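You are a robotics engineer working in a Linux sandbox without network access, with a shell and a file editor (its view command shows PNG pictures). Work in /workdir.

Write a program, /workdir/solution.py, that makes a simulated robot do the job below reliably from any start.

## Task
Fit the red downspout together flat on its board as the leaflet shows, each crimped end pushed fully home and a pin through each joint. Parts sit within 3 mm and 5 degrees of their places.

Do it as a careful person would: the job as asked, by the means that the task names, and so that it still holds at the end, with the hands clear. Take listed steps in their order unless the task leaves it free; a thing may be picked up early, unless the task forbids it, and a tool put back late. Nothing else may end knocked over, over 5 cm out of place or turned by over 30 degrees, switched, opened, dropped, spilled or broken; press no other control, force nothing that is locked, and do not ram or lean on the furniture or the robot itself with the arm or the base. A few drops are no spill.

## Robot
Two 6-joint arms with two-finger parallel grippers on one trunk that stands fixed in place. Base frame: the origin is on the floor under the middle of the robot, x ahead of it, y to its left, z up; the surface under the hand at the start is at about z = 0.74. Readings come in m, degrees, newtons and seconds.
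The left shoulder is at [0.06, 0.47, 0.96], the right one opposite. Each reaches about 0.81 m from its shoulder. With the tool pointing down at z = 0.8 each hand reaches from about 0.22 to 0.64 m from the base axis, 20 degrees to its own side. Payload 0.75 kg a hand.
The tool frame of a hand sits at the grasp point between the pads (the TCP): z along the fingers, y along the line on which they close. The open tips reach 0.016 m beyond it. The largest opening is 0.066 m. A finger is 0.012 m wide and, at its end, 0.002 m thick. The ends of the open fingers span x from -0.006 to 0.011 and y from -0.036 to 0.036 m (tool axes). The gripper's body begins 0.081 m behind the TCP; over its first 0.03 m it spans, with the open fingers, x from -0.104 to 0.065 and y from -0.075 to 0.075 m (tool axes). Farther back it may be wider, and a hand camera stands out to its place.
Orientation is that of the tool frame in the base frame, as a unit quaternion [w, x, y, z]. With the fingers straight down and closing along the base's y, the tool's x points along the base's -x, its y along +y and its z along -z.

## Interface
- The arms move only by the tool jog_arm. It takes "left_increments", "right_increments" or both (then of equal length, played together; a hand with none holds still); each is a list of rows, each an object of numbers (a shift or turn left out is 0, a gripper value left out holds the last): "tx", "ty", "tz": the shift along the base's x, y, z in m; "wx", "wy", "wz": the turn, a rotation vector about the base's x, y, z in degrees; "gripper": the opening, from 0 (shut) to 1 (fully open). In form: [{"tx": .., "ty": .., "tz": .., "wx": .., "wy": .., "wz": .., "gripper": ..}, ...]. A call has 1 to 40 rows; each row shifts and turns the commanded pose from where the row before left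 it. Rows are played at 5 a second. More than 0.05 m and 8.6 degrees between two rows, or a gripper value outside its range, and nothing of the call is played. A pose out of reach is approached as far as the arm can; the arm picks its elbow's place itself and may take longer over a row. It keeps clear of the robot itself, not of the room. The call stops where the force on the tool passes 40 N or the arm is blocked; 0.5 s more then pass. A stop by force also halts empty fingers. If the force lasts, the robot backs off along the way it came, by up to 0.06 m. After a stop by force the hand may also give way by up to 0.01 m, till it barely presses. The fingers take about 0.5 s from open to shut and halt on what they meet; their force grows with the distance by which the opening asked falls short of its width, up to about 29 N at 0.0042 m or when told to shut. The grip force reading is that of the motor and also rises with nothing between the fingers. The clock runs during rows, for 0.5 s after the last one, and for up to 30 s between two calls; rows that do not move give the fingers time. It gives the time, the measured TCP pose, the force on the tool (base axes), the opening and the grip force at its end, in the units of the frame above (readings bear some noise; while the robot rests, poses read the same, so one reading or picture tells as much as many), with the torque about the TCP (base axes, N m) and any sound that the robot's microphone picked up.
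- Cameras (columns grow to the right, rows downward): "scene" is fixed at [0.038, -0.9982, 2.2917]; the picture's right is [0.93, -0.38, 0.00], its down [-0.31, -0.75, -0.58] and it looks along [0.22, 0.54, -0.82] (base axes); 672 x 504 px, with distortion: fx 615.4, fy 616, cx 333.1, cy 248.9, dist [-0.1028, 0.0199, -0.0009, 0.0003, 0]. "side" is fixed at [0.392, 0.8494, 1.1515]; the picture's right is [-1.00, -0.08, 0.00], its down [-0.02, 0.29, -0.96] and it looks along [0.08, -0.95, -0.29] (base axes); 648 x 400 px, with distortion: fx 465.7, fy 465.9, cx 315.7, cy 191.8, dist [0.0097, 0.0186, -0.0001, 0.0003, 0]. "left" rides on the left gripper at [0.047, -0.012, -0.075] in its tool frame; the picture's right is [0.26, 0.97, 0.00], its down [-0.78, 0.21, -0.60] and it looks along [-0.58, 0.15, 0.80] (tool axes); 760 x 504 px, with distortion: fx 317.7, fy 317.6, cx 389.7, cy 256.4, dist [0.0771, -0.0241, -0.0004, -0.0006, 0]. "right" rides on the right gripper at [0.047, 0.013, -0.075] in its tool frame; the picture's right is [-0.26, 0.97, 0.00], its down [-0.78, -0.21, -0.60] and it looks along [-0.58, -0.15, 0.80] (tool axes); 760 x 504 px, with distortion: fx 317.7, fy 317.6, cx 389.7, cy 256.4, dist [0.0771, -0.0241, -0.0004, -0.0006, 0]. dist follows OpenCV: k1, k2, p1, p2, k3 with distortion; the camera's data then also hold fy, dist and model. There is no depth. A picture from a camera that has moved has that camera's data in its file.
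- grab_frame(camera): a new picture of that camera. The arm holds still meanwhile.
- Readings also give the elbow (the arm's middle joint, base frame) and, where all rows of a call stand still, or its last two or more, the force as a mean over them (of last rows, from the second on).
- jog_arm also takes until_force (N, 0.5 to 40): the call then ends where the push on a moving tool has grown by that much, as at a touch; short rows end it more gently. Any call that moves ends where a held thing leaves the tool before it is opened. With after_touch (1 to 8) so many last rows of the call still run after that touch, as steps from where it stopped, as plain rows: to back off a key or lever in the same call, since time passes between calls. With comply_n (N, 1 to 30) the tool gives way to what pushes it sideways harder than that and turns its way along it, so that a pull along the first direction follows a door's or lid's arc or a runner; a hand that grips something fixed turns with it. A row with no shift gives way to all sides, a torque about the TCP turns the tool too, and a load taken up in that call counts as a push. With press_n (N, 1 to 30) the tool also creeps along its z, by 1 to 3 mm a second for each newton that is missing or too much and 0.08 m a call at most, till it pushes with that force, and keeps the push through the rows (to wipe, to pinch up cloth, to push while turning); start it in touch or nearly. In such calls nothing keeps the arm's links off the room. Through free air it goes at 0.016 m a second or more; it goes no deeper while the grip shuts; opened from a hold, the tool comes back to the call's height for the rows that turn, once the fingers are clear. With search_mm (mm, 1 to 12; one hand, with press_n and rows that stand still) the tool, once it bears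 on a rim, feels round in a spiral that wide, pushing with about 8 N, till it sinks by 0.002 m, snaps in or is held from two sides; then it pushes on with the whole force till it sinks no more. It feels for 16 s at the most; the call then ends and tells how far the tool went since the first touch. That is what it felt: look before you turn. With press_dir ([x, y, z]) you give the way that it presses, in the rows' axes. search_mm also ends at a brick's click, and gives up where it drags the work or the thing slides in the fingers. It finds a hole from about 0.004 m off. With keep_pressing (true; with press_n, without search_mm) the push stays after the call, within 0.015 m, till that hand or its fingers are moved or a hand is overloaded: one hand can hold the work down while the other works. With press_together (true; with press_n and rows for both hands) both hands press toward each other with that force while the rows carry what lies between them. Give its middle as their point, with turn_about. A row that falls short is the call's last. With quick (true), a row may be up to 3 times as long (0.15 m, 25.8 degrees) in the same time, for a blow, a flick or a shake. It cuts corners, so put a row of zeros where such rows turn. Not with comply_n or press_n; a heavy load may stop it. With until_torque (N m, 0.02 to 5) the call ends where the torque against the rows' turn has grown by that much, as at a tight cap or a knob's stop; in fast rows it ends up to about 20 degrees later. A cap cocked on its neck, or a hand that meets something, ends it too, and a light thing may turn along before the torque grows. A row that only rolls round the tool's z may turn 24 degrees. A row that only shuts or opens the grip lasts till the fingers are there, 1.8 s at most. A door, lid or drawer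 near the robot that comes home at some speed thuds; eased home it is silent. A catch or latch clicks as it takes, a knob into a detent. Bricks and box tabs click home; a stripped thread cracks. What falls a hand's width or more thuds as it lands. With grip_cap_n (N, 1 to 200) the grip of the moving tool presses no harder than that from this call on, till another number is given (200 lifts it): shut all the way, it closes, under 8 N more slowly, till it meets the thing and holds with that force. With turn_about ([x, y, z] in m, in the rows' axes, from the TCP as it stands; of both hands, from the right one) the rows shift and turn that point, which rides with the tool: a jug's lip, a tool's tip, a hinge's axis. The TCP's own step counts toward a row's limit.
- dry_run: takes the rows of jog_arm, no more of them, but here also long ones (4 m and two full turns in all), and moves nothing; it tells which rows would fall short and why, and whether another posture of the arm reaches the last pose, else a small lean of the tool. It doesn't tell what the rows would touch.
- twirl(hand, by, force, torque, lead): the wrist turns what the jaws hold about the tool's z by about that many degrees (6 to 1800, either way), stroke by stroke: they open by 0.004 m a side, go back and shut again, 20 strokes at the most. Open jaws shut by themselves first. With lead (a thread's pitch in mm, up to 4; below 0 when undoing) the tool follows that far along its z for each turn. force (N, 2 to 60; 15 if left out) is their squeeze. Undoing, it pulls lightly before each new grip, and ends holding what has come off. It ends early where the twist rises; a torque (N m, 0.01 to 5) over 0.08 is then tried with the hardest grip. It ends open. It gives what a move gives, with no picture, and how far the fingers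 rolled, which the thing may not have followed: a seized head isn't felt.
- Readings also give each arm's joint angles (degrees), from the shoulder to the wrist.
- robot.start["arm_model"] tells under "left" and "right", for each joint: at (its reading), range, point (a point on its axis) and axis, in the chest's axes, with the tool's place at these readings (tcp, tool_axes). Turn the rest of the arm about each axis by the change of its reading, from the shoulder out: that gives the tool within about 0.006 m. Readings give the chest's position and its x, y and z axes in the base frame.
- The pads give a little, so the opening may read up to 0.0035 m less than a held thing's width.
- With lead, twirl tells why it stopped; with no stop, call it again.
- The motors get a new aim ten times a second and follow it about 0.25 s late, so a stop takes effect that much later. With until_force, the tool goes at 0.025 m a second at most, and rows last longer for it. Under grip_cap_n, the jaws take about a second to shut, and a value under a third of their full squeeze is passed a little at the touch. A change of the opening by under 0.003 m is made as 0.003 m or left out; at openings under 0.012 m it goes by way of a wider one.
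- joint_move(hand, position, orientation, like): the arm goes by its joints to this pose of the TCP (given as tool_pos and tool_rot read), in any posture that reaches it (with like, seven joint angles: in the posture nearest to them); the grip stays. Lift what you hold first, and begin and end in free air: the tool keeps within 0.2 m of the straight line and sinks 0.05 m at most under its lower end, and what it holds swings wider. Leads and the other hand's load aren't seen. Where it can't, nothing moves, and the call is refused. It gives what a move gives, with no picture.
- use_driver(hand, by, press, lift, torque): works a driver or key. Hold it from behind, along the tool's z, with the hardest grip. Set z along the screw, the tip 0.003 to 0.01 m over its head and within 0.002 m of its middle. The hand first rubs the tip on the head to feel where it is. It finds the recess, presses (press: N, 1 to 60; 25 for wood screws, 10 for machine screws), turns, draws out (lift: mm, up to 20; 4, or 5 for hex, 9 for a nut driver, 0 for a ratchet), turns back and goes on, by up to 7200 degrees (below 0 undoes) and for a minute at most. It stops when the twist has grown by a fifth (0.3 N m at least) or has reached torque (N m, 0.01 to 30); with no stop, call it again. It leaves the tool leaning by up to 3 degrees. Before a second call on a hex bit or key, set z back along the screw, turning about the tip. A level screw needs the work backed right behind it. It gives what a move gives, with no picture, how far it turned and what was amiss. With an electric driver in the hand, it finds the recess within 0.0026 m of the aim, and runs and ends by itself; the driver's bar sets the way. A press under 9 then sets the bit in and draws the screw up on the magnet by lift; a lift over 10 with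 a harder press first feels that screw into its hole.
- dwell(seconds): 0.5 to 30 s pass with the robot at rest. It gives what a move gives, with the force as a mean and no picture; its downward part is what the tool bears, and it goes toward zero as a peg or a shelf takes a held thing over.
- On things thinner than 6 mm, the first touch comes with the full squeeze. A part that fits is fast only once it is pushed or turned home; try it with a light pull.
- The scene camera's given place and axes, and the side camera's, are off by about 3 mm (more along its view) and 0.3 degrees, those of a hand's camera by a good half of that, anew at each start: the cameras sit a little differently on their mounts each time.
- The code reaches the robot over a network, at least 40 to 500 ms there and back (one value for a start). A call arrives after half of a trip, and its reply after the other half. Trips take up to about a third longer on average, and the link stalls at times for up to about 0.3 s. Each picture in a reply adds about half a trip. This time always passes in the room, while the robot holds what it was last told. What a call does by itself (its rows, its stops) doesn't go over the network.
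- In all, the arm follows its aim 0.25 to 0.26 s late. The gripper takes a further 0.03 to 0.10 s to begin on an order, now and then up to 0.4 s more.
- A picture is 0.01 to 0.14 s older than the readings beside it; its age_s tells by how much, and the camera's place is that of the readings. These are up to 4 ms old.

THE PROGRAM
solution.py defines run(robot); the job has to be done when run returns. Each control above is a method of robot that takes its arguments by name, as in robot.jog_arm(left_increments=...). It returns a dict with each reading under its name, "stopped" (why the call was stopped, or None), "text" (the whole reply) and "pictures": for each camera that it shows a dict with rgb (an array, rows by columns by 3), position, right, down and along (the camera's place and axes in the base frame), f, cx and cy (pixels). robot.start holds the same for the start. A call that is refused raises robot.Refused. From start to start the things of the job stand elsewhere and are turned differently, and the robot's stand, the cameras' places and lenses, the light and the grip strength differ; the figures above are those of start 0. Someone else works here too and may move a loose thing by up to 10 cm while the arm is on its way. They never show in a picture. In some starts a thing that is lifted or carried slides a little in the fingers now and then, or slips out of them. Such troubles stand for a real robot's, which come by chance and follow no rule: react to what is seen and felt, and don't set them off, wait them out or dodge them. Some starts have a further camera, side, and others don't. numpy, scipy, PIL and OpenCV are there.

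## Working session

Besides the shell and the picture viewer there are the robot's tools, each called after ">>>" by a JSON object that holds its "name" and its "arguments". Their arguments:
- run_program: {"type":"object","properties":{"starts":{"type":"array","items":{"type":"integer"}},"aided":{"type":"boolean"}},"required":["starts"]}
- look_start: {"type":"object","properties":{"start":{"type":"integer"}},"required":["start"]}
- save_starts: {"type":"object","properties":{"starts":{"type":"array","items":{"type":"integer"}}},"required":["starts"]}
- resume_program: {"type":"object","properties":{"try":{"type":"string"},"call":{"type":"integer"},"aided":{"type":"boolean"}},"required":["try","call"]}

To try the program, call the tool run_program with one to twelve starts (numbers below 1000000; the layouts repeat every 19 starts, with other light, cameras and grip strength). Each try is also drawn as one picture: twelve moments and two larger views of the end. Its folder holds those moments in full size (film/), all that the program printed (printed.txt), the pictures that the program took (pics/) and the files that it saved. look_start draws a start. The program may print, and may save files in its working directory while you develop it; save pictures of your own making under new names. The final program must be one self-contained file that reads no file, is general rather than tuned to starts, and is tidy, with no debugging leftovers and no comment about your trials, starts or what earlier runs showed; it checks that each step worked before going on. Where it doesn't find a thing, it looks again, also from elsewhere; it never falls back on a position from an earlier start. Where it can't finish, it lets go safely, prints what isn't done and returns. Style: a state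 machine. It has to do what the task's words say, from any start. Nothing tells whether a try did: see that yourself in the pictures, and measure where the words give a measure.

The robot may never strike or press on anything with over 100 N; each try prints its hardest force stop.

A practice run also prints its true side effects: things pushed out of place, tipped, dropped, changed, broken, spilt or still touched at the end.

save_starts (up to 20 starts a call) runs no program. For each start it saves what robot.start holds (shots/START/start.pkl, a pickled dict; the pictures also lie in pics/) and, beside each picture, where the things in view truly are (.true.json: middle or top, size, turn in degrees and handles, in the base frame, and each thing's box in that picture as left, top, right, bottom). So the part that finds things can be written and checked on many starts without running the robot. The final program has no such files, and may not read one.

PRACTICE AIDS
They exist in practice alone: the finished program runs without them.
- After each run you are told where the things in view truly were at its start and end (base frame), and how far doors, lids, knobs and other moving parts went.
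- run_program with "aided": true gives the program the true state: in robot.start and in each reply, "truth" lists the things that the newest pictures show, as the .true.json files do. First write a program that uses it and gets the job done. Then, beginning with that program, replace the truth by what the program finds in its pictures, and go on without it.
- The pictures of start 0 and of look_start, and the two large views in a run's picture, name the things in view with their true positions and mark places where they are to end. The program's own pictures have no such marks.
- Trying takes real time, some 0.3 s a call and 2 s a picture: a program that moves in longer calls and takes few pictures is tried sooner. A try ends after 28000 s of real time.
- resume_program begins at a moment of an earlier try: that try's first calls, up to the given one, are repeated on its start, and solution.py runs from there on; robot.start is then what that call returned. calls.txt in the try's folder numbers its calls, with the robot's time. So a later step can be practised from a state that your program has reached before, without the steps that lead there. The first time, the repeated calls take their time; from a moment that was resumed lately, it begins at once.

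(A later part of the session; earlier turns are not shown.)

```bash
cd /workdir && cat src/g_plan.py src/h_moves.py
```

```text
# ---------------------------------------------------------------- what is where

ANCHOR = 3                                                  # the long pipe, on which the leaflet builds
STEPS = [(2, 3), (1, 2), (0, 1), (4, 3), (5, 4)]            # the leaflet's order: a part, and the one it is fitted to
PIN_ORDER = [3, 4, 2, 1, 5]                                 # parts whose mouths take a pin, the far ones first
LINE_UP = CRIMP + 0.012                                     # how far from home a part is set down before it is pushed in


class World:
    """The board and the things on it."""

    def __init__(self, board, things):
        self.board, self.things = board, list(things)

    def without(self, *gone):
        return World(self.board, [t for t in self.things if t not in gone])

    def plus(self, *more):
        return World(self.board, self.things + list(more))

    def clearance(self, points):
        """How far points stay from the things, from the rack and from the clutter round the board."""
        p = to_local(self.board, points)
        beside = (np.abs(p[..., :2] - RACK_PLACE[:2]) - RACK_HALF).max(-1)
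        d = box_distance(beside, p[..., 2] - BOARD_Z - RACK_HEIGHT)
        inside = np.minimum(BOARD_HALF[0] - p[..., 0], BOARD_HALF[1] - np.abs(p[..., 1]))
        d = np.minimum(d, np.minimum(box_distance(inside + 0.03, p[..., 2] - BOARD_Z - 0.06), BOARD_HALF[0] + 0.1 - p[..., 0]))
        for thing in self.things:
            near = norm(points[..., :2] - to_world(thing.place, thing.middle)[:2]) < thing.reach + 0.07
            near &= points[..., 2] < TOP_Z + 0.1
            if near.any():
                d[near] = np.minimum(d[near], thing.distance(points[near]))
                if thing.pinned:
                    d[near] = np.minimum(d[near], thing.pin_distance(points[near]))
        return d

    def room(self, thing, places, lift=0.0):
        """How far a thing stays from all others at each of some places."""
        places = np.atleast_2d(places)
        points = thing.hull @ rot_z(-places[:, 2]) + np.c_[places[:, :2], np.full(len(places), lift)][:, None]
        return self.clearance(points).min(1)

    def holds(self, thing, place):
        """How far a thing lies inside the board's edge."""
        return on_board(self.board, to_world(place, thing.hull)).min()


def home(parts, moving, fixed, back=0.0, place=None):
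    """Where a part lies when it is fitted to its neighbour (at place, if given), or back from there."""
    place = parts[fixed].place if place is None else place
    if moving < fixed:
        return compose(compose(place, [-back, 0, 0]), invert(parts[moving].station(parts[moving].length)))
    return compose(compose(place, parts[fixed].station(parts[fixed].length)), [back, 0, 0])


def seam(parts, moving, fixed):
    """How the mouth of a joint stands to the shoulder of its crimp: gap, offset and kink."""
    crimp, mouth = parts[min(moving, fixed)], parts[max(moving, fixed)]
    return relative(compose(crimp.place, crimp.station(crimp.length)), mouth.place)


def assembly(parts, anchor):
    """The parts as they will lie round the long pipe at this place, and as they are lined up before."""
    places, lined_up = {ANCHOR: anchor}, []
    for moving, fixed in STEPS:
        places[moving] = home(parts, moving, fixed, place=places[fixed])
        lined_up.append(parts[moving].at(home(parts, moving, fixed, LINE_UP, places[fixed])))
    return [part.at(places[i]) for i, part in enumerate(parts)], lined_up


# ---------------------------------------------------------------- grasps

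PIN_PLAY = 0.015                        # by how much the fingers open wider than a pin
PIN_OPENING = 2 * PIN_RADIUS + PIN_PLAY
FINGERTIP = np.array([[-0.003, 0, 0.016], [0.009, 0, 0.016]])
CARRY_LIFTS = (0.028, 0.105)            # over pins and rack, and over pipes


def hand_shape(hand, pose, opening):
    """Spheres that hold the hand with a small margin, in some poses: centres, radii and the count of the fingers' spheres."""
    depth, across, outer, side = combinations([0, 0.15, 0.33, 0.55, 0.78, 1], [0, 0.5, 1], [0, 1], [-1, 1])
    low, high = FINGERTIP[0, 0] - 0.023 * depth, FINGERTIP[1, 0] + 0.017 * depth
    fingers = np.c_[low + (high - low) * across, side * outer * (0.003 + 0.022 * depth), 0.016 - 0.076 * depth, 0.003 + 0.001 * depth]
    body = [[0, y, -0.092, 0.033] for y in np.linspace(-0.052, 0.052, 5)] + [[0, 0, z, 0.043] for z in (-0.13, -0.165, -0.2)]
    cameras = [[0.055, -0.013 * hand.sign, -0.085, 0.02], [-0.045, 0, -0.125, 0.03],
               [-0.08, -0.008, -0.113, 0.033], [-0.08, 0.008, -0.113, 0.033]]
    shape = np.r_[fingers, body, cameras, hand.load]
    spread = np.outer(np.r_[side, np.zeros(len(shape) - len(side))], [0, 0.5, 0])
    centres = shape[:, :3] + np.asarray(opening)[..., None, None] * spread
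    return pose[0][..., None, :] + centres @ np.swapaxes(pose[1], -1, -2), shape[:, 3], len(fingers)


def hand_room(hand, pose, opening, world):
    """How far the hand stays from everything, in each of some poses; only the fingers may touch the board."""
    points, radii, fingers = hand_shape(hand, pose, opening)
    over_board = (points[..., fingers:, 2] - radii[fingers:]).min(-1) - BOARD_Z
    return np.minimum((world.clearance(points) - radii).min(-1), over_board)


def pose_cost(hand, poses, opening, world):
    """For rows of poses that the hand passes in turn: a cost that grows near limits and things, infinite if it cannot."""
    q = hand.joints(poses)
    leeway = np.where(np.abs(np.diff(q, axis=1)).max((1, 2), initial=0) < 40, hand.leeway(q).min(1), -1)
    room = np.full(len(q), -1.0)
    good = leeway > 0
    opening = np.broadcast_to(opening, len(q))[good, None]
    room[good] = hand_room(hand, (poses[0][good], poses[1][good]), opening, world).min(1, initial=1)
    return np.where(room > 0, 1.5 * np.exp(-np.abs(leeway) / 3) + 2 * np.exp(-np.abs(room) / 0.005), np.inf)


def tool_poses(grasp, places, lifts):
    """The tool's poses for each of some grasps (rows) of a thing at some places and lifts (columns)."""
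    places, lifts = np.broadcast_arrays(np.atleast_2d(places), np.reshape(lifts, (-1, 1)))
    turn = rot_z(places[:, 2])
    return apply(turn, grasp[0][:, None]) + np.c_[places[:, :2], lifts[:, 0]], turn @ grasp[1][:, None]


class Grasps:
    """The ways in which a hand can hold a thing, with their costs. A twist is by how much the fingers turn it as they shut."""

    def __init__(self, position, rotation, cost, lean, twist, width, opening):
        self.pose = position, rotation
        self.cost, self.lean, self.twist, self.width, self.opening = np.broadcast_arrays(cost, lean, twist, width, opening)

    def columns(self):
        return (*self.pose, self.cost, self.lean, self.twist, self.width, self.opening)

    def __getitem__(self, pick):
        return Grasps(*(column[pick] for column in self.columns()))

    def __add__(self, more):
        return Grasps(*map(np.concatenate, zip(self.columns(), more.columns())))

    def taking(self):
        """The tool's poses before the fingers shut."""
        turn = rot_z(self.twist)
        return apply(turn, self.pose[0]), turn @ self.pose[1]


def part_grasps(hand, part):
    """Across the straight stretches, the tool leaning along the pipe."""
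    stretch = [0.012, 0.022, BEND_END + 0.011] if part.bend else np.linspace(0.014, part.length - 0.014, int(part.length / 0.02))
    s, lean, roll, z = combinations(stretch, [0, -12, 12, -25, 25, -35, 35, -45, 45, -53, 53, -61, 61], [0, 180], [0.056, 0.063])
    stations = np.array([part.station(a) for a in s])
    pose = np.c_[stations[:, :2], BOARD_Z + z], attitude(stations[:, 2], lean, roll)
    cost = norm(stations[:, :2] - part.middle[:2]) * 12 + np.abs(lean) / 60 + (z - 0.056) * 60
    points, radii, fingers = hand_shape(hand, pose, 2 * HALF_WIDTH)
    d = part.distance(points, np.zeros(3))
    fits = (d[:, :fingers].min(1) > -0.0008) & ((d - radii)[:, fingers:].min(1) > 0)
    return Grasps(*pose, cost, lean, 0, 2 * HALF_WIDTH, FULL_OPENING)[fits]


def body_grasps(leans, rolls, tilts, twists, plays):
    """Across a pin's body with a fingertip on the board, the tool leaning along the pin and tilted to its side."""
    lean, roll, tilt, twist, play = combinations(leans, rolls, tilts, twists, plays)
    r = rot(0, tilt) @ attitude(0, lean, roll)
    corners = FINGERTIP @ np.swapaxes(r, 1, 2)
    lowest = corners[np.arange(len(r)), corners[..., 2].argmin(1)]
    ahead = np.where(lean == 0, lowest[:, 0] - corners[..., 0].mean(1), -0.002 * np.sign(lean)) - 0.002 * (lean > 0)
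    height = BOARD_Z + np.abs(np.sin(np.radians(tilt))) * 0.0095
    position = np.c_[ahead, (PIN_Z - height) * np.tan(np.radians(tilt)), height] - lowest
    cost = np.abs(lean) / 80 + np.abs(tilt) / 10 + np.abs(twist) / 16 + (PIN_PLAY - play) * 120
    width = 2 * PIN_RADIUS
    return Grasps(position, r, cost, lean, twist, width, width + play)[play > 0.006 + np.abs(twist) * 0.0002]


def end_grasps(leans, rolls, twists, plays):
    """From a pin's button to its tip, the tool leaning across the pin."""
    lean, roll, twist, play = combinations(leans, rolls, twists, plays)
    r = attitude(90, lean, roll)
    corners = FINGERTIP @ np.swapaxes(r, 1, 2)
    slant, middle = np.radians(lean), corners.mean(1)
    ahead = (PIN_RADIUS - middle[:, 2] + corners[..., 2].min(1)) * np.tan(slant)
    position = np.c_[0 * lean + (PIN_SHANK - PIN_BUTTON) / 2, ahead - middle[:, 1], BOARD_Z - corners[..., 2].min(1)]
    length = PIN_BUTTON + PIN_BODY + PIN_SHANK
    cost = 0.9 + np.abs(lean) / 80 + np.abs(twist) / 10 + (PIN_PLAY - play) * 120
    return Grasps(position, r, cost, lean, twist, length, length + play)


PIN_LEANS = [0, -12, 12, -25, 25, -37, 37, -48, 48]
PIN_GRASPS = (body_grasps(PIN_LEANS, [0, 180], [0, -10, 10, -20, 20], [0, -14, 14, -28, 28], [PIN_PLAY, 0.009])
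              + end_grasps(PIN_LEANS, [0, 180], [0, -8, 8], [PIN_PLAY, 0.009]))
DRIVING_GRASPS = body_grasps([35, 30, 42], [180], [0], [0, -10, 10], [PIN_PLAY])     # the tip stands out on the camera's side
DRIVING_GRASPS.cost = np.abs(DRIVING_GRASPS.lean - 35) / 15 + np.abs(DRIVING_GRASPS.twist) / 12


def grasps_of(hand, thing):
    return PIN_GRASPS if isinstance(thing, Pin) else part_grasps(hand, thing)


def reach_cost(hand, thing, place, grasps, world, taking=True):
    """What it costs to come down round a thing at a place with the open hand, for each grasp."""
    poses = tool_poses(grasps.taking() if taking else grasps.pose, place, np.array([0, 0.5, 1]) * thing.hover)
    return pose_cost(hand, poses, grasps.opening, world)


# ---------------------------------------------------------------- planning

class Carry:
    """A hand takes a thing and brings it through some places, at a lift."""

    def __init__(self, hand, thing, grasp, places, lift, cost):
        self.hand, self.thing, self.grasp, self.places, self.lift, self.cost = hand, thing, grasp, places, lift, cost

    def passes(self, world):
        """Whether the move is clear of the things of a world."""
        ends = [reach_cost(self.hand, self.thing, self.places[0], self.grasp, world, False),
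                reach_cost(self.hand, self.thing, self.places[-1], self.grasp, world, False),
                pose_cost(self.hand, tool_poses(self.grasp.pose, self.places, self.lift), self.grasp.width, world)]
        return np.isfinite(ends).all() and world.room(self.thing, self.places, self.lift).min() > 0.008


def track(thing, stops):
    """Places a few centimetres or degrees apart, on which a thing's middle goes straight from stop to stop."""
    middles = [compose(stop, thing.middle) for stop in stops]
    places = [stops[0]]
    for a, b in zip(middles, middles[1:]):
        count = 1 + int(max(norm(b[:2] - a[:2]) / 0.015, abs(b[2] - a[2]) / 8))
        places += [compose(a + (b - a) * (k + 1) / count, -thing.middle) for k in range(count)]
    return np.array(places)


def tracks(thing, start, goal, world):
    """Ways for a thing between two places that are clear of all others, with their lifts and costs, the low ones first."""
    turn = wrap(goal[2] - start[2])
    ends = [np.r_[goal[:2], start[2] + t] for t in (turn, turn - 360 * np.sign(turn)) if abs(t) < 250]
    margin = min(0.012, world.room(thing, [start, goal], CARRY_LIFTS[0]).min() - 0.001)
    a, b = to_world(start, thing.middle), to_world(goal, thing.middle)
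    detours = sorted(itertools.product([0.5, 0.15, 0.85], [0, -0.04, 0.04, -0.08, 0.08, -0.13, 0.13], [0, -0.06, 0.06], [0.5, 0, 1]),
                     key=lambda d: np.hypot(d[1], d[2]))
    for lift, extra, ways in ((CARRY_LIFTS[0], 0, detours), (CARRY_LIFTS[1], 3, detours[:1])):
        for end in ends:
            found = 0
            for share, dx, dy, turned in ways:
                via = compose(a + (b - a) * share + [dx, dy, start[2] + (end[2] - start[2]) * turned], -thing.middle)
                places = track(thing, [start, via, end])
                if world.room(thing, places, lift).min() > margin and min(
                        on_board(world.board, compose(p, thing.middle)) for p in places) > 0.02:
                    yield places, lift, extra + 5 * np.hypot(dx, dy)
                    found += 1
                    if found == 4:
                        break


def plan_carry(hands, thing, goal, world, taking=None):
    """The best way to bring a thing to a goal in one grasp, or None. taking keeps each hand's costs at the start."""
    world, taking, best = world.without(thing), {} if taking is None else taking, None
    usable = []
    for hand in hands:
        if hand not in taking:
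            grasps = grasps_of(hand, thing)
            cost = grasps.cost + reach_cost(hand, thing, thing.place, grasps, world)
            taking[hand] = grasps[np.isfinite(cost)], cost[np.isfinite(cost)]
        grasps, cost = taking[hand]
        cost = cost + reach_cost(hand, thing, goal, grasps, world, False)
        order = np.argsort(cost)[:min(12, np.isfinite(cost).sum())]
        if len(order):
            usable.append((hand, grasps[order], cost[order]))
    for places, lift, extra in tracks(thing, thing.place, goal, world) if usable else ():
        if best and best.cost < extra + 1 + min(cost[0] for _, _, cost in usable):
            break
        for hand, grasps, cost in usable:
            total = extra + cost + 0.5 * pose_cost(hand, tool_poses(grasps.pose, places, lift), grasps.width, world)
            k = total.argmin()
            if total[k] < (best.cost if best else np.inf):
                best = Carry(hand, thing, grasps[[k]], places, lift, total[k])
    return best


def plan_push(hands, part, start, goal, world):
    """The best way to slide a part from one place to another nearby, or None."""
    world, best = world.without(part), None
    for hand in hands:
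        grasps = part_grasps(hand, part)
        cost = grasps.cost + reach_cost(hand, part, start, grasps, world) + reach_cost(hand, part, goal, grasps, world)
        if cost.min() < (best.cost if best else np.inf):
            best = Carry(hand, part, grasps[[cost.argmin()]], np.array([start, goal]), 0.0, cost.min())
    return best


def free_places(thing, world, reserved, yaw):
    """Places where a thing can be put aside, clear of the reserved things too; those near it and near the yaw first."""
    x, y, turn = combinations(np.arange(-0.14, 0.13, 0.025), np.arange(-0.4, 0.41, 0.025), np.arange(0, 360, 20))
    middles = to_world(world.board, np.c_[x, y, turn])
    places = middles - np.c_[apply(rot_z(turn), thing.middle)[:, :2], 0 * turn]
    far = norm(middles[:, :2] - to_world(thing.place, thing.middle)[:2])
    places = places[np.argsort(far + np.abs(wrap(turn - yaw)) * 0.0005)]
    world = world.without(thing).plus(*reserved)
    tight = []
    for some in np.array_split(places, 40):
        room = world.room(thing, some)
        tight += [place for place in some[(room > 0.014) & (room <= 0.028)]]
        yield from (place for place in some[room > 0.028] if world.holds(thing, place) > 0.015)
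    yield from (place for place in tight if world.holds(thing, place) > 0.005)


def plan_aside(hands, thing, world, reserved, suits, yaw=None, tries=250):
    """A move of a thing to a free place that suits, or None."""
    taking, best, left = {}, None, tries
    for place in free_places(thing, world, reserved, thing.place[2] if yaw is None else yaw):
        if len(taking) == len(hands) and not any(len(cost) for _, cost in taking.values()) or left <= 0:
            break
        left -= 0.1
        worth = suits(place)
        if np.isfinite(worth):
            move = plan_carry(hands, thing, place, world, taking)
            left -= 1
            if move and (best is None or move.cost + worth < best[0]):
                best, left = (move.cost + worth, move), min(left, 8)


def plan_fetch(hands, thing, goal, world):
    """A move that brings a thing to a goal, or to a place from which a second move does. None if there is none."""
    move = plan_carry(hands, thing, goal, world)
    rest = world.without(thing)
    giving = [(hand, grasps_of(hand, thing)) for hand in hands]
    giving = [(hand, grasps[np.isfinite(reach_cost(hand, thing, goal, grasps, rest, False))]) for hand, grasps in giving]
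    if move and move.lift == CARRY_LIFTS[0] or not any(len(grasps.cost) for _, grasps in giving):
        return move

    def suits(place):
        if not any(np.isfinite(reach_cost(hand, thing, place, grasps, rest)).any() for hand, grasps in giving):
            return np.inf
        onward = plan_carry(hands, thing.at(place), goal, rest)
        return onward.cost if onward else np.inf

    return move or plan_aside(hands, thing, world, [], suits, goal[2])


def pin_poses(grasp, hole, yaws, depths):
    """The tool's poses with a pin in this grasp upright over a hole, for each yaw (rows) and depth of its tip (columns)."""
    upright = rot_z(np.asarray(yaws, float))[:, None] @ rot_y(90) @ rot(0, 180)
    tip = hole - UP * np.reshape(depths, (-1, 1))
    return tip + upright @ (grasp[0] - [PIN_BODY / 2 + PIN_SHANK, 0, PIN_Z]), upright @ grasp[1] + np.zeros((len(tip), 1, 1))


def plan_drive(hand, part, grasp, world):
    """The cost and yaw of the best way to push a pin in this grasp into a part's hole."""
    yaws = np.arange(0, 360, 6)
    poses = pin_poses(grasp, part.hole(), yaws, [PIN_SHANK - 0.003, 0, -0.035])
    cost = pose_cost(hand, poses, PIN_OPENING, world) + np.nan_to_num(hand.joints(poses)[:, 1, 4]) / 25
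    return cost.min(), yaws[cost.argmin()]


def drive_costs(hand, part, world):
    """What pinning a part's hole costs in each of the driving grasps."""
    costs = {lean: plan_drive(hand, part, (p, r), world)[0] for lean, p, r in zip(DRIVING_GRASPS.lean, *DRIVING_GRASPS.pose)}
    return DRIVING_GRASPS.cost + [costs[lean] for lean in DRIVING_GRASPS.lean]


class Planner:
    """Decides on the next move from where the things are."""

    def __init__(self, hands, board, parts, pins):
        self.hands, self.parts, self.pins = hands, parts, pins
        self.world = World(board, parts + pins)

    def joined(self, moving, fixed):
        """Whether the crimp is in its mouth, or the two are lined up for it."""
        gap, offset, kink = seam(self.parts, moving, fixed)
        return -0.006 < gap < LINE_UP + 0.02 and abs(offset) < 0.004 + 0.2 * max(0, gap - CRIMP) and abs(kink) < 7

    def fitted(self, moving, fixed):
        return self.joined(moving, fixed) and seam(self.parts, moving, fixed)[0] < CRIMP - 0.005

    def built(self):
        """The steps that are done as far as a crimp in its mouth."""
        return list(itertools.takewhile(lambda step: self.fitted(*step), STEPS))

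    def loose(self):
        fast = [ANCHOR] + [moving for moving, _ in self.built()]
        return [part for i, part in enumerate(self.parts) if i not in fast] + self.pins

    def workable(self, anchor):
        """Whether the downspout fits on the board round the long pipe at this place, with its joints and holes in reach."""
        final, lined_up = assembly(self.parts, anchor)
        bare = World(self.world.board, [])
        if any(bare.holds(p, p.place) < 0.002 or bare.room(p, p.place) < 0.003 for p in final + lined_up):
            return False
        pushes = (plan_push(self.hands, p, p.place, final[moving].place, bare) for p, (moving, _) in zip(lined_up, STEPS))
        holes = (min(drive_costs(hand, final[i], bare).min() for hand in self.hands) for i in PIN_ORDER)
        return all(pushes) and all(np.isfinite(cost) for cost in holes)

    def site(self, thing):
        """The parts, lined up and fitted, that go in before a thing is needed."""
        final, lined_up = assembly(self.parts, self.parts[ANCHOR].place)
        order = [moving for moving, _ in STEPS]
        count = next((k for k, i in enumerate(order) if self.parts[i] is thing), len(order))
        return [final[i] for i in [ANCHOR] + order[:count]] + lined_up[len(self.built()):count]

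    def making_way(self, plan, thing, depth=2):
        """The first move of a plan (a function of the world), or else a move of something that is in its way."""
        moves = plan(self.world)
        if moves or not depth:
            return moves and moves[0]
        loose = [t for t in self.loose() if t is not thing]
        moves = plan(self.world.without(*loose))
        for other in loose if moves else ():
            if any(not m.passes(World(self.world.board, [other])) for m in moves):
                move = self.put_aside(other, moves, depth - 1)
                if move:
                    return move
        return None

    def put_aside(self, thing, moves=(), depth=1, hands=None, dearest=np.inf):
        """A move that takes a thing off the site and out of the way of some moves; a pin is laid ready for use."""
        reserved = self.site(thing) + [m.thing.at(m.places[-1]) for m in moves]
        later = self.world.without(thing, *self.parts).plus(*reserved)

        def suits(place):
            if not all(m.passes(World(self.world.board, [thing.at(place)])) for m in moves):
                return np.inf
            if isinstance(thing, Part):
                return min(reach_cost(h, thing, place, part_grasps(h, thing), later).min() for h in self.hands)
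            costs = np.array([reach_cost(h, thing, place, DRIVING_GRASPS[[0]], later).min() for h in hands or self.hands])
            return costs.min() + 0.7 * np.isinf(costs).sum() if costs.min() < 1.5 else np.inf

        def plan(world):
            move = plan_aside(self.hands, thing, world, reserved, suits)
            return [move] if move and move.cost < dearest else None

        return self.making_way(plan, thing, depth)

    def lay_anchor(self):
        """A move of the long pipe towards a place where the downspout can be built."""
        pipe = self.parts[ANCHOR]
        x, y = combinations(np.arange(0.135, 0.07, -0.01), np.arange(-0.02, 0.12, 0.02))
        places = [compose(self.world.board, [a, b, -90]) for a, b in zip(x, y)]
        bare = World(self.world.board, [pipe])
        for goal in sorted(places, key=lambda p: norm(p[:2] - pipe.place[:2])):
            if plan_push(self.hands, pipe, goal, goal, bare) and self.workable(goal):
                def plan(world):
                    move = plan_fetch(self.hands, pipe, goal, world) if world.without(pipe).room(pipe, goal) > 0.008 else None
                    return move and [move]

                move = self.making_way(plan, pipe)
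                if move:
                    return move
        return None

    def clear_pin(self):
        """A move for a pin that lies where the downspout is built, or that would be harder to take once it is."""
        final, lined_up = assembly(self.parts, self.parts[ANCHOR].place)
        coming = [final[moving] for moving, _ in STEPS[len(self.built()):]] + lined_up[len(self.built()):]
        done = World(self.world.board, final)
        for pin in self.pins:
            later = min((PIN_GRASPS.cost + reach_cost(hand, pin, pin.place, PIN_GRASPS, done)).min() for hand in self.hands)
            if min(part.distance(to_world(pin.place, pin.hull)).min() for part in coming) < 0.008:
                later = np.inf
            for depth in (0, 1) if later > 3 else (0,) if later > 1.2 else ():
                move = self.put_aside(pin, depth=depth, dearest=later - 0.5)
                if move:
                    return move
        return None

    def fit(self, moving, fixed):
        """The next move towards fitting a part: a Carry without lift pushes it home."""
        part, goal = self.parts[moving], home(self.parts, moving, fixed)
        start = part.place if self.joined(moving, fixed) else home(self.parts, moving, fixed, LINE_UP)
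        swept = np.concatenate([to_world(place, part.hull) for place in track(part, [start, np.r_[goal[:2], start[2]]])])
        swept = swept[self.parts[fixed].distance(swept) > 0.004]

        def plan(world):
            others = World(world.board, [t for t in self.loose() if t in world.things and t is not part])
            push = plan_push(self.hands, part, start, goal, world)
            if not push or others.clearance(swept).min() < 0.006:
                return None
            if start is part.place:
                return [push]
            fetch = plan_fetch(self.hands, part, start, world)
            return fetch and [fetch, push]

        return self.making_way(plan, part)

    def pin(self, index):
        """For a part's hole: a hand, a pin and a grasp to drive it with, or else a move that lays a pin ready."""
        part, best = self.parts[index], (np.inf, None)
        drives = {hand: drive_costs(hand, part, self.world) for hand in self.hands}
        for (hand, drive), pin in itertools.product(drives.items(), self.pins):
            cost = drive + reach_cost(hand, pin, pin.place, DRIVING_GRASPS, self.world.without(pin))
            if cost.min() < best[0]:
                best = cost.min(), (hand, pin, DRIVING_GRASPS[[cost.argmin()]])
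        able = sorted((hand for hand in self.hands if np.isfinite(drives[hand].min())), key=lambda h: drives[h].min())
        if not able or best[0] < drives[able[0]].min() + 2.5:
            return best[1]
        pins = sorted(self.pins, key=lambda pin: norm(pin.place[:2] - able[0].shoulder[:2]))
        move = next(filter(None, (self.put_aside(pin, hands=able[:1]) for pin in pins)), best[1])
        return move or next(filter(None, (self.put_aside(pin) for pin in pins)), None)
```

```bash
cd /workdir && cat src/i_route.py src/j_job.py
```

```text
# ---------------------------------------------------------------- routes and viewpoints

CEILING = TOP_Z + 0.04                  # over it nothing stands on the board


def headroom(hand, pose, opening):
    points, radii, _ = hand_shape(hand, pose, opening)
    return (points[..., 2] - radii).min(-1) - CEILING


def between(a, b, count):
    return a[..., None, :] + (b - a)[..., None, :] * np.linspace(0, 1, count)[:, None]


def exits(hand, q, world):
    """Joint angles over the ceiling between which and q the hand can move directly, with what each costs."""
    p, r = hand.true_pose(q)
    rise = max(0.0, -headroom(hand, (p, r), hand.opening))
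    ways = np.array([UP, -r[:, 2] / max(-r[2, 2], 0.3), UP + 0.5 * np.r_[-r[:2, 2], 0], UP + 0.3 * r[:, 1], UP - 0.3 * r[:, 1]])
    shifts = np.concatenate([ways * (rise + more) for more in (0.012, 0.05)])
    lifted = [q - np.array([0, a, 0, 0, -a * keep, 0]) for a in (0, 5, 10, 16, 24) for keep in (0, 1)]
    ends = np.r_[hand.joints((p + shifts, r + np.zeros((len(shifts), 1, 1)))), lifted]
    ends = ends[hand.leeway(ends) > min(0, hand.leeway(q)) - 0.5]
    ends = ends[headroom(hand, hand.true_pose(ends), hand.opening) > 0]
    room = hand_room(hand, hand.true_pose(between(q, ends, 10)), hand.opening, world)
    wanted = np.minimum(0.02, np.minimum(room[:, :1], 0.02) + np.linspace(0, 0.02, 10))
    return ends, 0.005 * np.abs(ends - q).max(1) + 100 * np.maximum(0, wanted - room).max(1)


def route(hand, goal, world):
    """Joint angles by which the hand swings to goal: out from among the things, over them, and in again."""
    (outs, out_cost), (ins, in_cost) = exits(hand, hand.goal, world), exits(hand, goal, world)
    for pair in np.argsort((out_cost[:, None] + in_cost).ravel()):
        a, b = outs[pair // len(ins)], ins[pair % len(ins)]
        poses = hand.true_pose(between(a, b, 16))
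        if headroom(hand, poses, hand.opening).min() > -0.002 and hand_room(hand, poses, hand.opening, world).min() > 0.008:
            stops = [hand.goal, a, b, goal]
            return [q for last, q in zip(stops, stops[1:]) if np.abs(q - last).max() > 0.01] or [goal]
    raise Trouble(f'the {hand.side} hand has no free way')


def in_sight(hand, poses, spots):
    """How well the hand's camera shows each of some spots past the open fingers, in each of some poses."""
    sights = spots - (poses[0] + apply(poses[1], hand.mount[0]))[:, None]
    c = sights @ poses[1] @ hand.mount[1]
    x, y = np.abs(c[..., 0]) / np.maximum(c[..., 2], 1e-3), c[..., 1] / np.maximum(c[..., 2], 1e-3)
    free = (y > -0.7) & ((y < -0.35) & (x < 0.9) | (y < -0.02) & (x < 0.25))
    far = norm(sights)
    return free * np.minimum(1, 0.19 / far)**2 * (sights[..., 2] / far)**2


def viewpoints(hand, spots, weights, world, count):
    """Joint angles for up to count pictures, from different sides, that together show some spots best."""
    middle = weights @ spots / weights.sum()
    aims = [middle] + [(middle + spots[k]) / 2 for k in ((spots - middle)[:, :2] @ along(np.arange(0, 360, 90))[:, :2].T).argmax(0)]
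    yaw, lean, roll, far, aim = combinations(heading(middle - hand.shoulder) + np.array([-35, 0, 35]), [-18, 0, 18, 35, 50],
                                             range(-150, 180, 30), [0.17, 0.22, 0.28], range(len(aims)))
    r = attitude(yaw, lean, roll)
    sight = r @ hand.mount[1] @ [0, -0.43, 0.9]
    p = np.array(aims)[aim.astype(int)] - sight * far[:, None] - r @ hand.mount[0]
    q = hand.joints((p, r))
    good = np.flatnonzero(hand.leeway(q) > 3)
    good = good[headroom(hand, (p[good], r[good]), FULL_OPENING) > 0.003]
    good = good[hand_room(hand, (p[good], r[good]), FULL_OPENING, world) > 0.03]
    q, sight, shown = q[good], sight[good], in_sight(hand, (p[good], r[good]), spots)
    chosen, seen, fresh, last = [], 0.0, np.ones(len(q), bool), hand.goal
    while len(chosen) < count and fresh.any():
        score = np.sqrt(seen + shown) @ weights / weights.sum() - 0.0006 * np.abs(q - last).max(1)
        k = np.where(fresh, score, -np.inf).argmax()
        chosen.append(q[k])
        seen, last = seen + shown[k], q[k]
        fresh &= sight @ sight[k] < np.cos(np.radians(14))
    return chosen


# ---------------------------------------------------------------- the job

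# Poses for a look round, given for the left hand: x, y, z, yaw, lean, roll.
PARK = (0.28, 0.52, 1.05, 0, 0, 0)
SURVEY = [(0.34, 0.42, 1.06, 0, 0, 0), (0.50, 0.44, 1.04, 0, 0, 0), (0.55, 0.28, 0.95, -60, 22, 35),
          (0.48, 0.16, 1.04, -20, 5, 20), (0.34, 0.14, 1.06, -20, 0, 20), (0.32, 0.16, 0.93, -45, 35, 0),
          (0.44, 0.04, 0.94, -48, 12, -70), (0.46, 0.10, 0.93, 10, 18, 100), (0.50, 0.22, 0.94, -30, -18, 0),
          (0.27, 0.20, 1.05, -30, -8, 30), (0.27, 0.42, 1.05, 0, -8, 0)]
PIN_COUNT = len(STEPS)
SEAT = PIN_SHANK - (TOP_Z - HOLE_Z)         # how far below the hole the tip of a seated pin is
MOST_TROUBLES, MOST_MOVES, MOST_PUSHES = 12, 90, 4


class State(enum.Enum):
    SURVEY = 'look round and find everything'
    DECIDE = 'choose the next step'
    CARRY = 'bring a part or a pin to another place'
    PUSH = 'push a crimp home'
    MEASURE = 'look closely at a joint'
    PIN = 'put a pin through a joint'
    INSPECT = 'look over the finished work'
    RECOVER = 'let go after a step that failed'
    LEAVE = 'take the hands away and report'
    END = 'nothing more'


def pose_at(grasp, place, lift=0.0):
    """The tool's pose in one grasp of a thing at a place."""
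    p, r = tool_poses(grasp, place, lift)
    return p[0, 0], r[0, 0]


def orange_middle(view, point):
    """Where a view shows the orange round a point in the tool's axes, at the point's depth, and how much of it."""
    p, r = view.arm.true_pose(view.q)
    across = grid([[-0.024, -0.012], [0.024, 0.012]], 0.0003, 0) @ (r @ rot_y(-26)).T
    orange = view.sample(view.orange, p + r @ point + across)
    return point + np.tensordot(orange, across, 2) @ r / (orange.sum() + 1e-9), orange.sum() * 0.0003**2


class Job:
    """The state machine: each state is a method that does its step, checks it and returns the next state."""

    def __init__(self, robot):
        self.robot = robot
        self.hands = [Hand(side, robot) for side in SIDES]
        self.out = list(self.hands)             # hands that are not parked
        self.board, self.parts, self.pins = None, make_kit(), []
        self.move = self.step = self.hold = None
        self.reached = 0                        # how many joints have been made
        self.measured, self.closed = set(), set()
        self.pushes = collections.Counter()
        self.troubles, self.moves = [], 0
        self.inspected = False

    def run(self):
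        state = State.SURVEY
        while state is not State.END:
            try:
                state = getattr(self, state.name.lower())()
            except (Trouble, self.robot.Refused) as trouble:
                self.troubles.append(str(trouble))
                state = State.RECOVER if state is not State.LEAVE else State.END

    @property
    def world(self):
        return World(self.board, [part for part in self.parts if part.place is not None] + self.pins)

    @property
    def planner(self):
        return Planner(self.hands, self.board, self.parts, self.pins)

    # -------- going about

    def park(self, hand):
        goal = hand.joints(hand.own_pose(*PARK))
        hand.swing([goal] if self.board is None else route(hand, goal, self.world))
        self.out.remove(hand)

    def bring_out(self, hand):
        """Only one hand is over the board at a time."""
        for other in [h for h in self.out if h is not hand]:
            self.park(other)
        self.out = [hand]

    def travel(self, hand, goal, opening, world=None):
        world = world or self.world
        if hand.leeway(goal) < -2:
            raise Trouble(f'the {hand.side} hand does not reach there')
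        self.bring_out(hand)
        if opening != hand.opening:
            ends, cost = exits(hand, hand.goal, world)
            if len(ends) and headroom(hand, hand.pose, hand.opening) < 0:
                hand.swing([ends[cost.argmin()]])
            hand.grip(opening)
        hand.swing(route(hand, goal, world))

    def look_at(self, hand, spots, weights, count):
        views = []
        for q in viewpoints(hand, spots, weights, self.world, count):
            self.travel(hand, q, FULL_OPENING)
            views.append(hand.look())
        return views

    def nearest_hand(self, spot):
        return min(self.hands, key=lambda hand: norm(hand.shoulder - spot) - 0.03 * (hand in self.out))

    # -------- keeping track of things

    def refit(self, part, views, reach):
        others = [p for p in self.parts if p is not part and p.place is not None]
        place, merit, _ = fit_part(part, part.place, views, others, reach)
        if merit < 30:
            raise Trouble(f'the {part.name} is not where it was')
        part.place = place

    def refind(self, pin, views):
        for reach in (0.005, 0.018):
            found = fit_pin(views, pin.place, reach, self.parts)
            if found and norm(found[1][:2] - pin.place[:2]) < reach - 0.001 and all(
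                    norm(found[1][:2] - other.place[:2]) > 0.01 for other in self.pins if other is not pin):
                pin.place = found[1]
                return
        raise Trouble('a pin is not where it was')

    def observe(self, views, things, reach=0.006):
        """Brings the places of some things up to date, and makes sure that nothing else in sight has moved."""
        for part in [t for t in things if isinstance(t, Part)]:
            self.refit(part, views, reach)
        if any(at_odds(view, self.board, self.parts) for view in views):
            raise Trouble('a part is not where it was')
        for pin in self.pins:
            if pin in things or any(astray(view, pin, self.parts) for view in views):
                self.refind(pin, views)

    def study(self, hand, parts):
        """Looks closely at some parts, most of all at their holes."""
        spots = [to_world(p.place, p.points([-0.036, 0.036], TOP_Z - 0.01, 0.025)) for p in parts]
        weights = [np.full(len(s), 1 / len(s)) for s in spots] + [np.full(len(parts), 0.7)]
        views = self.look_at(hand, np.concatenate(spots + [[p.hole() for p in parts]]), np.concatenate(weights), 1 + len(parts))
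        if not views:
            raise Trouble(f'the {hand.side} hand cannot see the {parts[0].name}')
        for part in parts:
            self.refit(part, views, 0.012)
        self.observe(views, parts, 0.004)

    def note_standing_pins(self, views):
        for index in PIN_ORDER:
            part = self.parts[index]
            heights = [pin_height(view, part) for view in views if norm(view.place - part.hole()) < 0.33]
            heights = [h for h in heights if not np.isnan(h)]
            if heights:
                part.pinned = bool(np.median(heights) < 0.006)

    def locate(self, views):
        """Finds the parts and pins in some views. Returns whether all of them are there."""
        chain = [self.parts[i] for i in [ANCHOR] + [moving for moving, _ in STEPS[:self.reached]]] if self.reached else []
        known = []
        for part in [p for p in chain if p.place is not None]:
            place, merit, _ = fit_part(part, part.place, views, [], 0.015)
            if merit > 80 and redness_on_top(part, place, views)[0] > 0.8:
                part.place = place
                known.append(part)
        missing = [part for part in self.parts if part not in known]
        for part in missing:
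            part.place = None
        search_parts(missing, views, self.board, known)
        if any(part.place is None for part in self.parts):
            return False
        final = assembly(self.parts, self.parts[ANCHOR].place)[0]
        (a, a_home), (b, b_home) = [(self.parts[i], final[i].place) for i in (2, 4)]
        if norm((a.place - a_home)[:2]) + norm((b.place - b_home)[:2]) > norm((b.place - a_home)[:2]) + norm((a.place - b_home)[:2]):
            a.place, b.place = b.place, a.place
        self.note_standing_pins(views)
        lying = PIN_COUNT - sum(part.pinned for part in self.parts)
        self.pins = [Pin(place) for place in find_pins(views, self.board, self.parts)[:lying]]
        return len(self.pins) == lying

    # -------- taking and letting go

    def take(self, hand, thing, grasp):
        """Looks at a thing, comes down round it and shuts the fingers.

        Returns the grasp as it came about, or None if the thing lies otherwise than was planned for."""
        planned, taking, is_pin = compose(thing.place, thing.middle), grasp.taking(), isinstance(thing, Pin)
        self.travel(hand, hand.joints(pose_at(taking, thing.place, thing.hover)), grasp.opening[0])
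        self.observe([hand.look()], [thing])
        off = relative(planned, compose(thing.place, thing.middle))
        if norm(off[:2]) > 0.003 or abs(off[2]) > 5:
            return None
        self.hold = hand, thing, grasp, None
        hand.line([pose_at(taking, thing.place, thing.skim)], 0.06)
        hand.settle(0.0013)
        hand.line([pose_at(taking, thing.place, -0.003 * is_pin)], 0.04)
        if hand.miss()[2] < -0.009:
            raise Trouble(f'the fingers met something on their way round the {thing.name}')
        hand.grip(0)
        self.check_grip()
        p, r = hand.pose
        across = np.r_[r[:2, 1], 0] / norm(r[:2, 1])
        slide = p - pose_at(taking, thing.place)[0]
        slide -= across * (slide @ across)
        if is_pin:
            slide[2] = (FINGERTIP @ grasp.pose[1][0].T)[:, 2].min() - (FINGERTIP @ r.T)[:, 2].min()
        back = rot_z(heading(grasp.pose[1][0][:, 1]) - heading(across))
        held = grasp.pose[0] + back @ slide, (back @ r)[None]
        self.hold = hand, thing, grasp, held
        return held

    def check_grip(self):
        hand, thing, grasp, _ = self.hold
        if not -0.0045 < hand.width - grasp.width[0] < 0.003:
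            raise Trouble(f'the {thing.name} is not properly between the fingers')

    def release(self):
        hand, thing, grasp, _ = self.hold
        hand.relax()
        hand.grip(grasp.opening[0])
        self.hold, hand.load = None, np.zeros((0, 4))
        hand.shift(UP * thing.hover, 0.05)

    def set_down(self, place):
        hand, thing, _, held = self.hold
        hand.line([pose_at(held, place, 0.007)], 0.06)
        hand.settle(0.0015)
        hand.line([pose_at(held, place, -0.001)], 0.03)
        thing.place = place
        self.release()

    def hover_pin(self, hand, tip, target, rotation, height, speed):
        hand.line([(target + UP * height - rotation @ tip, rotation)], speed)

    # -------- the states

    def survey(self):
        for hand in list(self.out):
            self.park(hand)
        views = []
        for turn in (0, 25, -25):
            for hand in self.hands:
                if hand.opening != FULL_OPENING:
                    hand.grip(FULL_OPENING)
                self.out = [hand]
                for x, y, z, yaw, lean, roll in SURVEY:
                    q = hand.joints(hand.own_pose(x - abs(turn) * 0.0008, y + turn * 0.0016, z, yaw, lean, roll + turn))
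                    if hand.leeway(q) > 0:
                        hand.swing([q])
                        views.append(hand.look())
                hand.swing([hand.joints(hand.own_pose(*PARK))])
                self.out = []
            if self.board is None:
                agree = calibrate(self.hands, views) > 12
                tied = [sum(agree[i].any() for i, v in enumerate(views) if v.arm is hand) for hand in self.hands]
                self.board = find_board(views) if min(tied) >= 6 else None
            if self.board is not None and self.locate(views):
                break
        if self.board is None or any(part.place is None for part in self.parts):
            self.troubles.append('not all parts can be found')
            return State.LEAVE
        self.measured, self.closed = set(), set()
        return State.DECIDE

    def decide(self):
        self.moves += 1
        if self.moves > MOST_MOVES:
            return State.LEAVE
        planner = self.planner
        built = planner.built()
        bare = [step for index in PIN_ORDER for step in STEPS if max(step) == index and not self.parts[index].pinned]
        doubtful = [step for step in STEPS[:self.reached] if step not in built][:1] + [step for step in built if step in bare and step not in self.closed]
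        for self.step in doubtful + (bare[:1] if built == STEPS else []):
            if self.step not in self.measured:
                return State.MEASURE
        self.reached = len(built)
        for self.step in built:
            if self.step in bare and self.step not in self.closed and self.pushes[self.step] < MOST_PUSHES:
                self.move = planner.fit(*self.step)
                if self.move:
                    return State.CARRY if self.move.lift else State.PUSH
        if built != STEPS:
            self.step = STEPS[len(built)]
            if not built and not planner.joined(*self.step) and not planner.workable(self.parts[ANCHOR].place):
                self.move = planner.lay_anchor()
            else:
                self.move = None if planner.joined(*self.step) else planner.clear_pin()
            self.move = self.move or planner.fit(*self.step)
            if self.move and not self.move.lift and self.step not in self.measured:
                return State.MEASURE
        elif bare and self.pins:
            self.step = bare[0]
            self.move = planner.pin(max(self.step))
            if isinstance(self.move, tuple):
                return State.PIN
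        else:
            return State.INSPECT
        if not self.move:
            raise Trouble('no way was found to go on')
        return State.CARRY if self.move.lift else State.PUSH

    def carry(self):
        move = self.move
        hand, thing = move.hand, move.thing
        held = self.take(hand, thing, move.grasp)
        if held is None:
            return State.DECIDE
        hand.line([pose_at(held, place, move.lift) for place in move.places], 0.08)
        self.check_grip()
        hand.learn(0.7)
        self.set_down(move.places[-1])
        if isinstance(thing, Pin):
            self.observe([hand.look()], [thing])
            return State.DECIDE
        self.measured.clear()
        if thing is self.parts[self.step[0]] and self.planner.joined(*self.step):
            return State.MEASURE
        self.study(hand, [thing])
        return State.DECIDE

    def push(self):
        hand, part = self.move.hand, self.move.thing
        held = self.take(hand, part, self.move.grasp)
        if held is None:
            return State.DECIDE
        self.pushes[self.step] += 1
        self.measured.clear()
        gap = seam(self.parts, *self.step)[0]

        def poses(*backs):
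            return [pose_at(held, home(self.parts, *self.step, back), 0.0015) for back in backs]

        if gap > CRIMP:
            hand.line([raised(hand.true_pose(hand.goal), 0.003)] + poses(max(gap, CRIMP + 0.008), CRIMP + 0.005), 0.03)
            hand.settle(0.001)
        if gap > 0.012:
            hand.line(poses(0.009), 0.025)
            hand.settle(0.0012, 1)
        hand.line(poses(-0.0012), 0.02)
        hand.settle(0.001, 2)
        self.check_grip()
        part.place = home(self.parts, *self.step)
        self.release()
        return State.MEASURE

    def measure(self):
        parts = [self.parts[i] for i in self.step]
        self.study(self.nearest_hand(self.parts[max(self.step)].hole()), parts)
        self.measured.add(self.step)
        gap, offset, kink = seam(self.parts, *self.step)
        self.closed.discard(self.step)
        if gap < 0.0012 and abs(offset) < 0.002 and abs(kink) < 2.5:
            self.closed.add(self.step)
        return State.DECIDE

    def pin(self):
        (hand, pin, grasp), part = self.move, self.parts[max(self.step)]
        held = self.take(hand, pin, grasp)
        if held is None:
            return State.DECIDE
        held = held[0][0], held[1][0]
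        body, tip = ((np.array([x, 0, PIN_Z]) - held[0]) @ held[1] for x in (0, PIN_BODY / 2 + PIN_SHANK))
        hand.shift(UP * 0.012, 0.05)
        first_seen, first_area = orange_middle(hand.look(), body)
        hand.load = np.array([[*body, 0.009], [*(body + tip) / 2, 0.005], [*tip, 0.004]])
        world = self.world.without(pin)
        cost, yaw = plan_drive(hand, part, held, world)
        if np.isinf(cost):
            raise Trouble(f'the hole in the {part.name} is out of reach')
        rotation = pin_poses(held, part.hole(), [yaw], 0)[1][0, 0]
        hand.shift(UP * (pin.hover - 0.012), 0.06)
        self.travel(hand, hand.joints((part.hole() + UP * 0.022 - rotation @ tip, rotation)), 0, world)
        touch, hole = 0.0, part.hole()
        for attempt, feel in enumerate([(0, 0), (0, 0), (0.002, 0), (-0.002, 0), (0, 0.002), (0, -0.002)]):
            self.check_grip()
            view = hand.look()
            seen, area = orange_middle(view, body)
            if norm(seen - first_seen) > 0.006 or not 0.6 < area / first_area < 1.6:
                raise Trouble('the pin has slid in the fingers')
            point = tip + (seen - first_seen) * (norm(seen - first_seen) > 0.001)
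            hole = (find_hole(view, part, part.place) or [hole])[0]
            sight = (hole - view.place) / (hole - view.place)[2]
            target = hole + sight * touch + rot_z(heading(-sight)) @ [*feel, 0]
            self.hover_pin(hand, point, target, rotation, 0.005, 0.04)
            hand.settle(0.002, 2)
            hand.trim(point, target, 0.0007)

            def depth():
                p, r = hand.pose
                return (target - p - r @ point)[2]

            hand.shift(-UP * (0.008 - depth()), 0.02)
            if depth() > 0.0045:
                break
            touch = np.clip(touch - depth() - 0.001, -0.006, 0.008)
            self.hover_pin(hand, point, target, rotation, 0.022, 0.04)
        else:
            raise Trouble(f'the pin does not go into the hole in the {part.name}')
        for _ in range(3):
            hand.shift(-UP * (SEAT + 0.002 - depth()), 0.02)
            if depth() > SEAT - 0.001:
                break
        else:
            raise Trouble(f'the pin does not go through the joint at the {part.name}')
        self.pins.remove(pin)
        part.pinned = True
        self.measured.clear()
        self.release()
        self.note_standing_pins([hand.look()])
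        if not part.pinned:
            raise Trouble(f'the pin does not stand in the {part.name}')
        return State.DECIDE

    def inspect(self):
        standing = sum(part.pinned for part in self.parts)
        for hand in sorted(self.hands, key=lambda h: h not in self.out):
            holes = [self.parts[i].hole() for i in PIN_ORDER]
            holes = np.array([h for h in holes if min(self.hands, key=lambda a: norm(a.shoulder - h)) is hand])
            views = self.look_at(hand, holes + UP * 0.012, np.ones(len(holes)), 2) if len(holes) else []
            self.observe(views, [])
            self.note_standing_pins(views)
        if sum(part.pinned for part in self.parts) < standing:
            raise Trouble('a pin has come out')
        self.inspected = True
        return State.LEAVE

    def recover(self):
        if self.hold:
            hand, thing, grasp, held = self.hold
            self.hold = hand, thing, grasp, None        # a second trouble here leads straight to letting go
            if held is not None and hand.width > 0.005:
                if isinstance(thing, Pin):
                    self.travel(hand, hand.joints(pose_at(held, thing.place, thing.hover)), 0, self.world.without(thing))
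                    hand.line([pose_at(held, thing.place)], 0.04)
                else:
                    hand.shift(UP * (held[0][0, 2] - hand.pose[0][2]), 0.03)
            self.release()
        return State.SURVEY if len(self.troubles) < MOST_TROUBLES else State.LEAVE

    def leave(self):
        pinned = [self.parts[max(step)].pinned for step in STEPS]
        for step, fast in zip(STEPS, pinned):
            names = ' and '.join('the ' + self.parts[i].name for i in step)
            if STEPS.index(step) >= self.reached:
                print(f'Not done: {names} are not joined.')
            elif not fast:
                print(f'Not done: the joint of {names} has no pin.')
        if all(pinned) and self.inspected:
            print('Done: all five joints are pushed home and pinned.')
        elif self.troubles:
            print('Last trouble:', self.troubles[-1])
        for hand in list(self.out):
            self.park(hand)
        return State.END


def run(robot):
    Job(robot).run()
```

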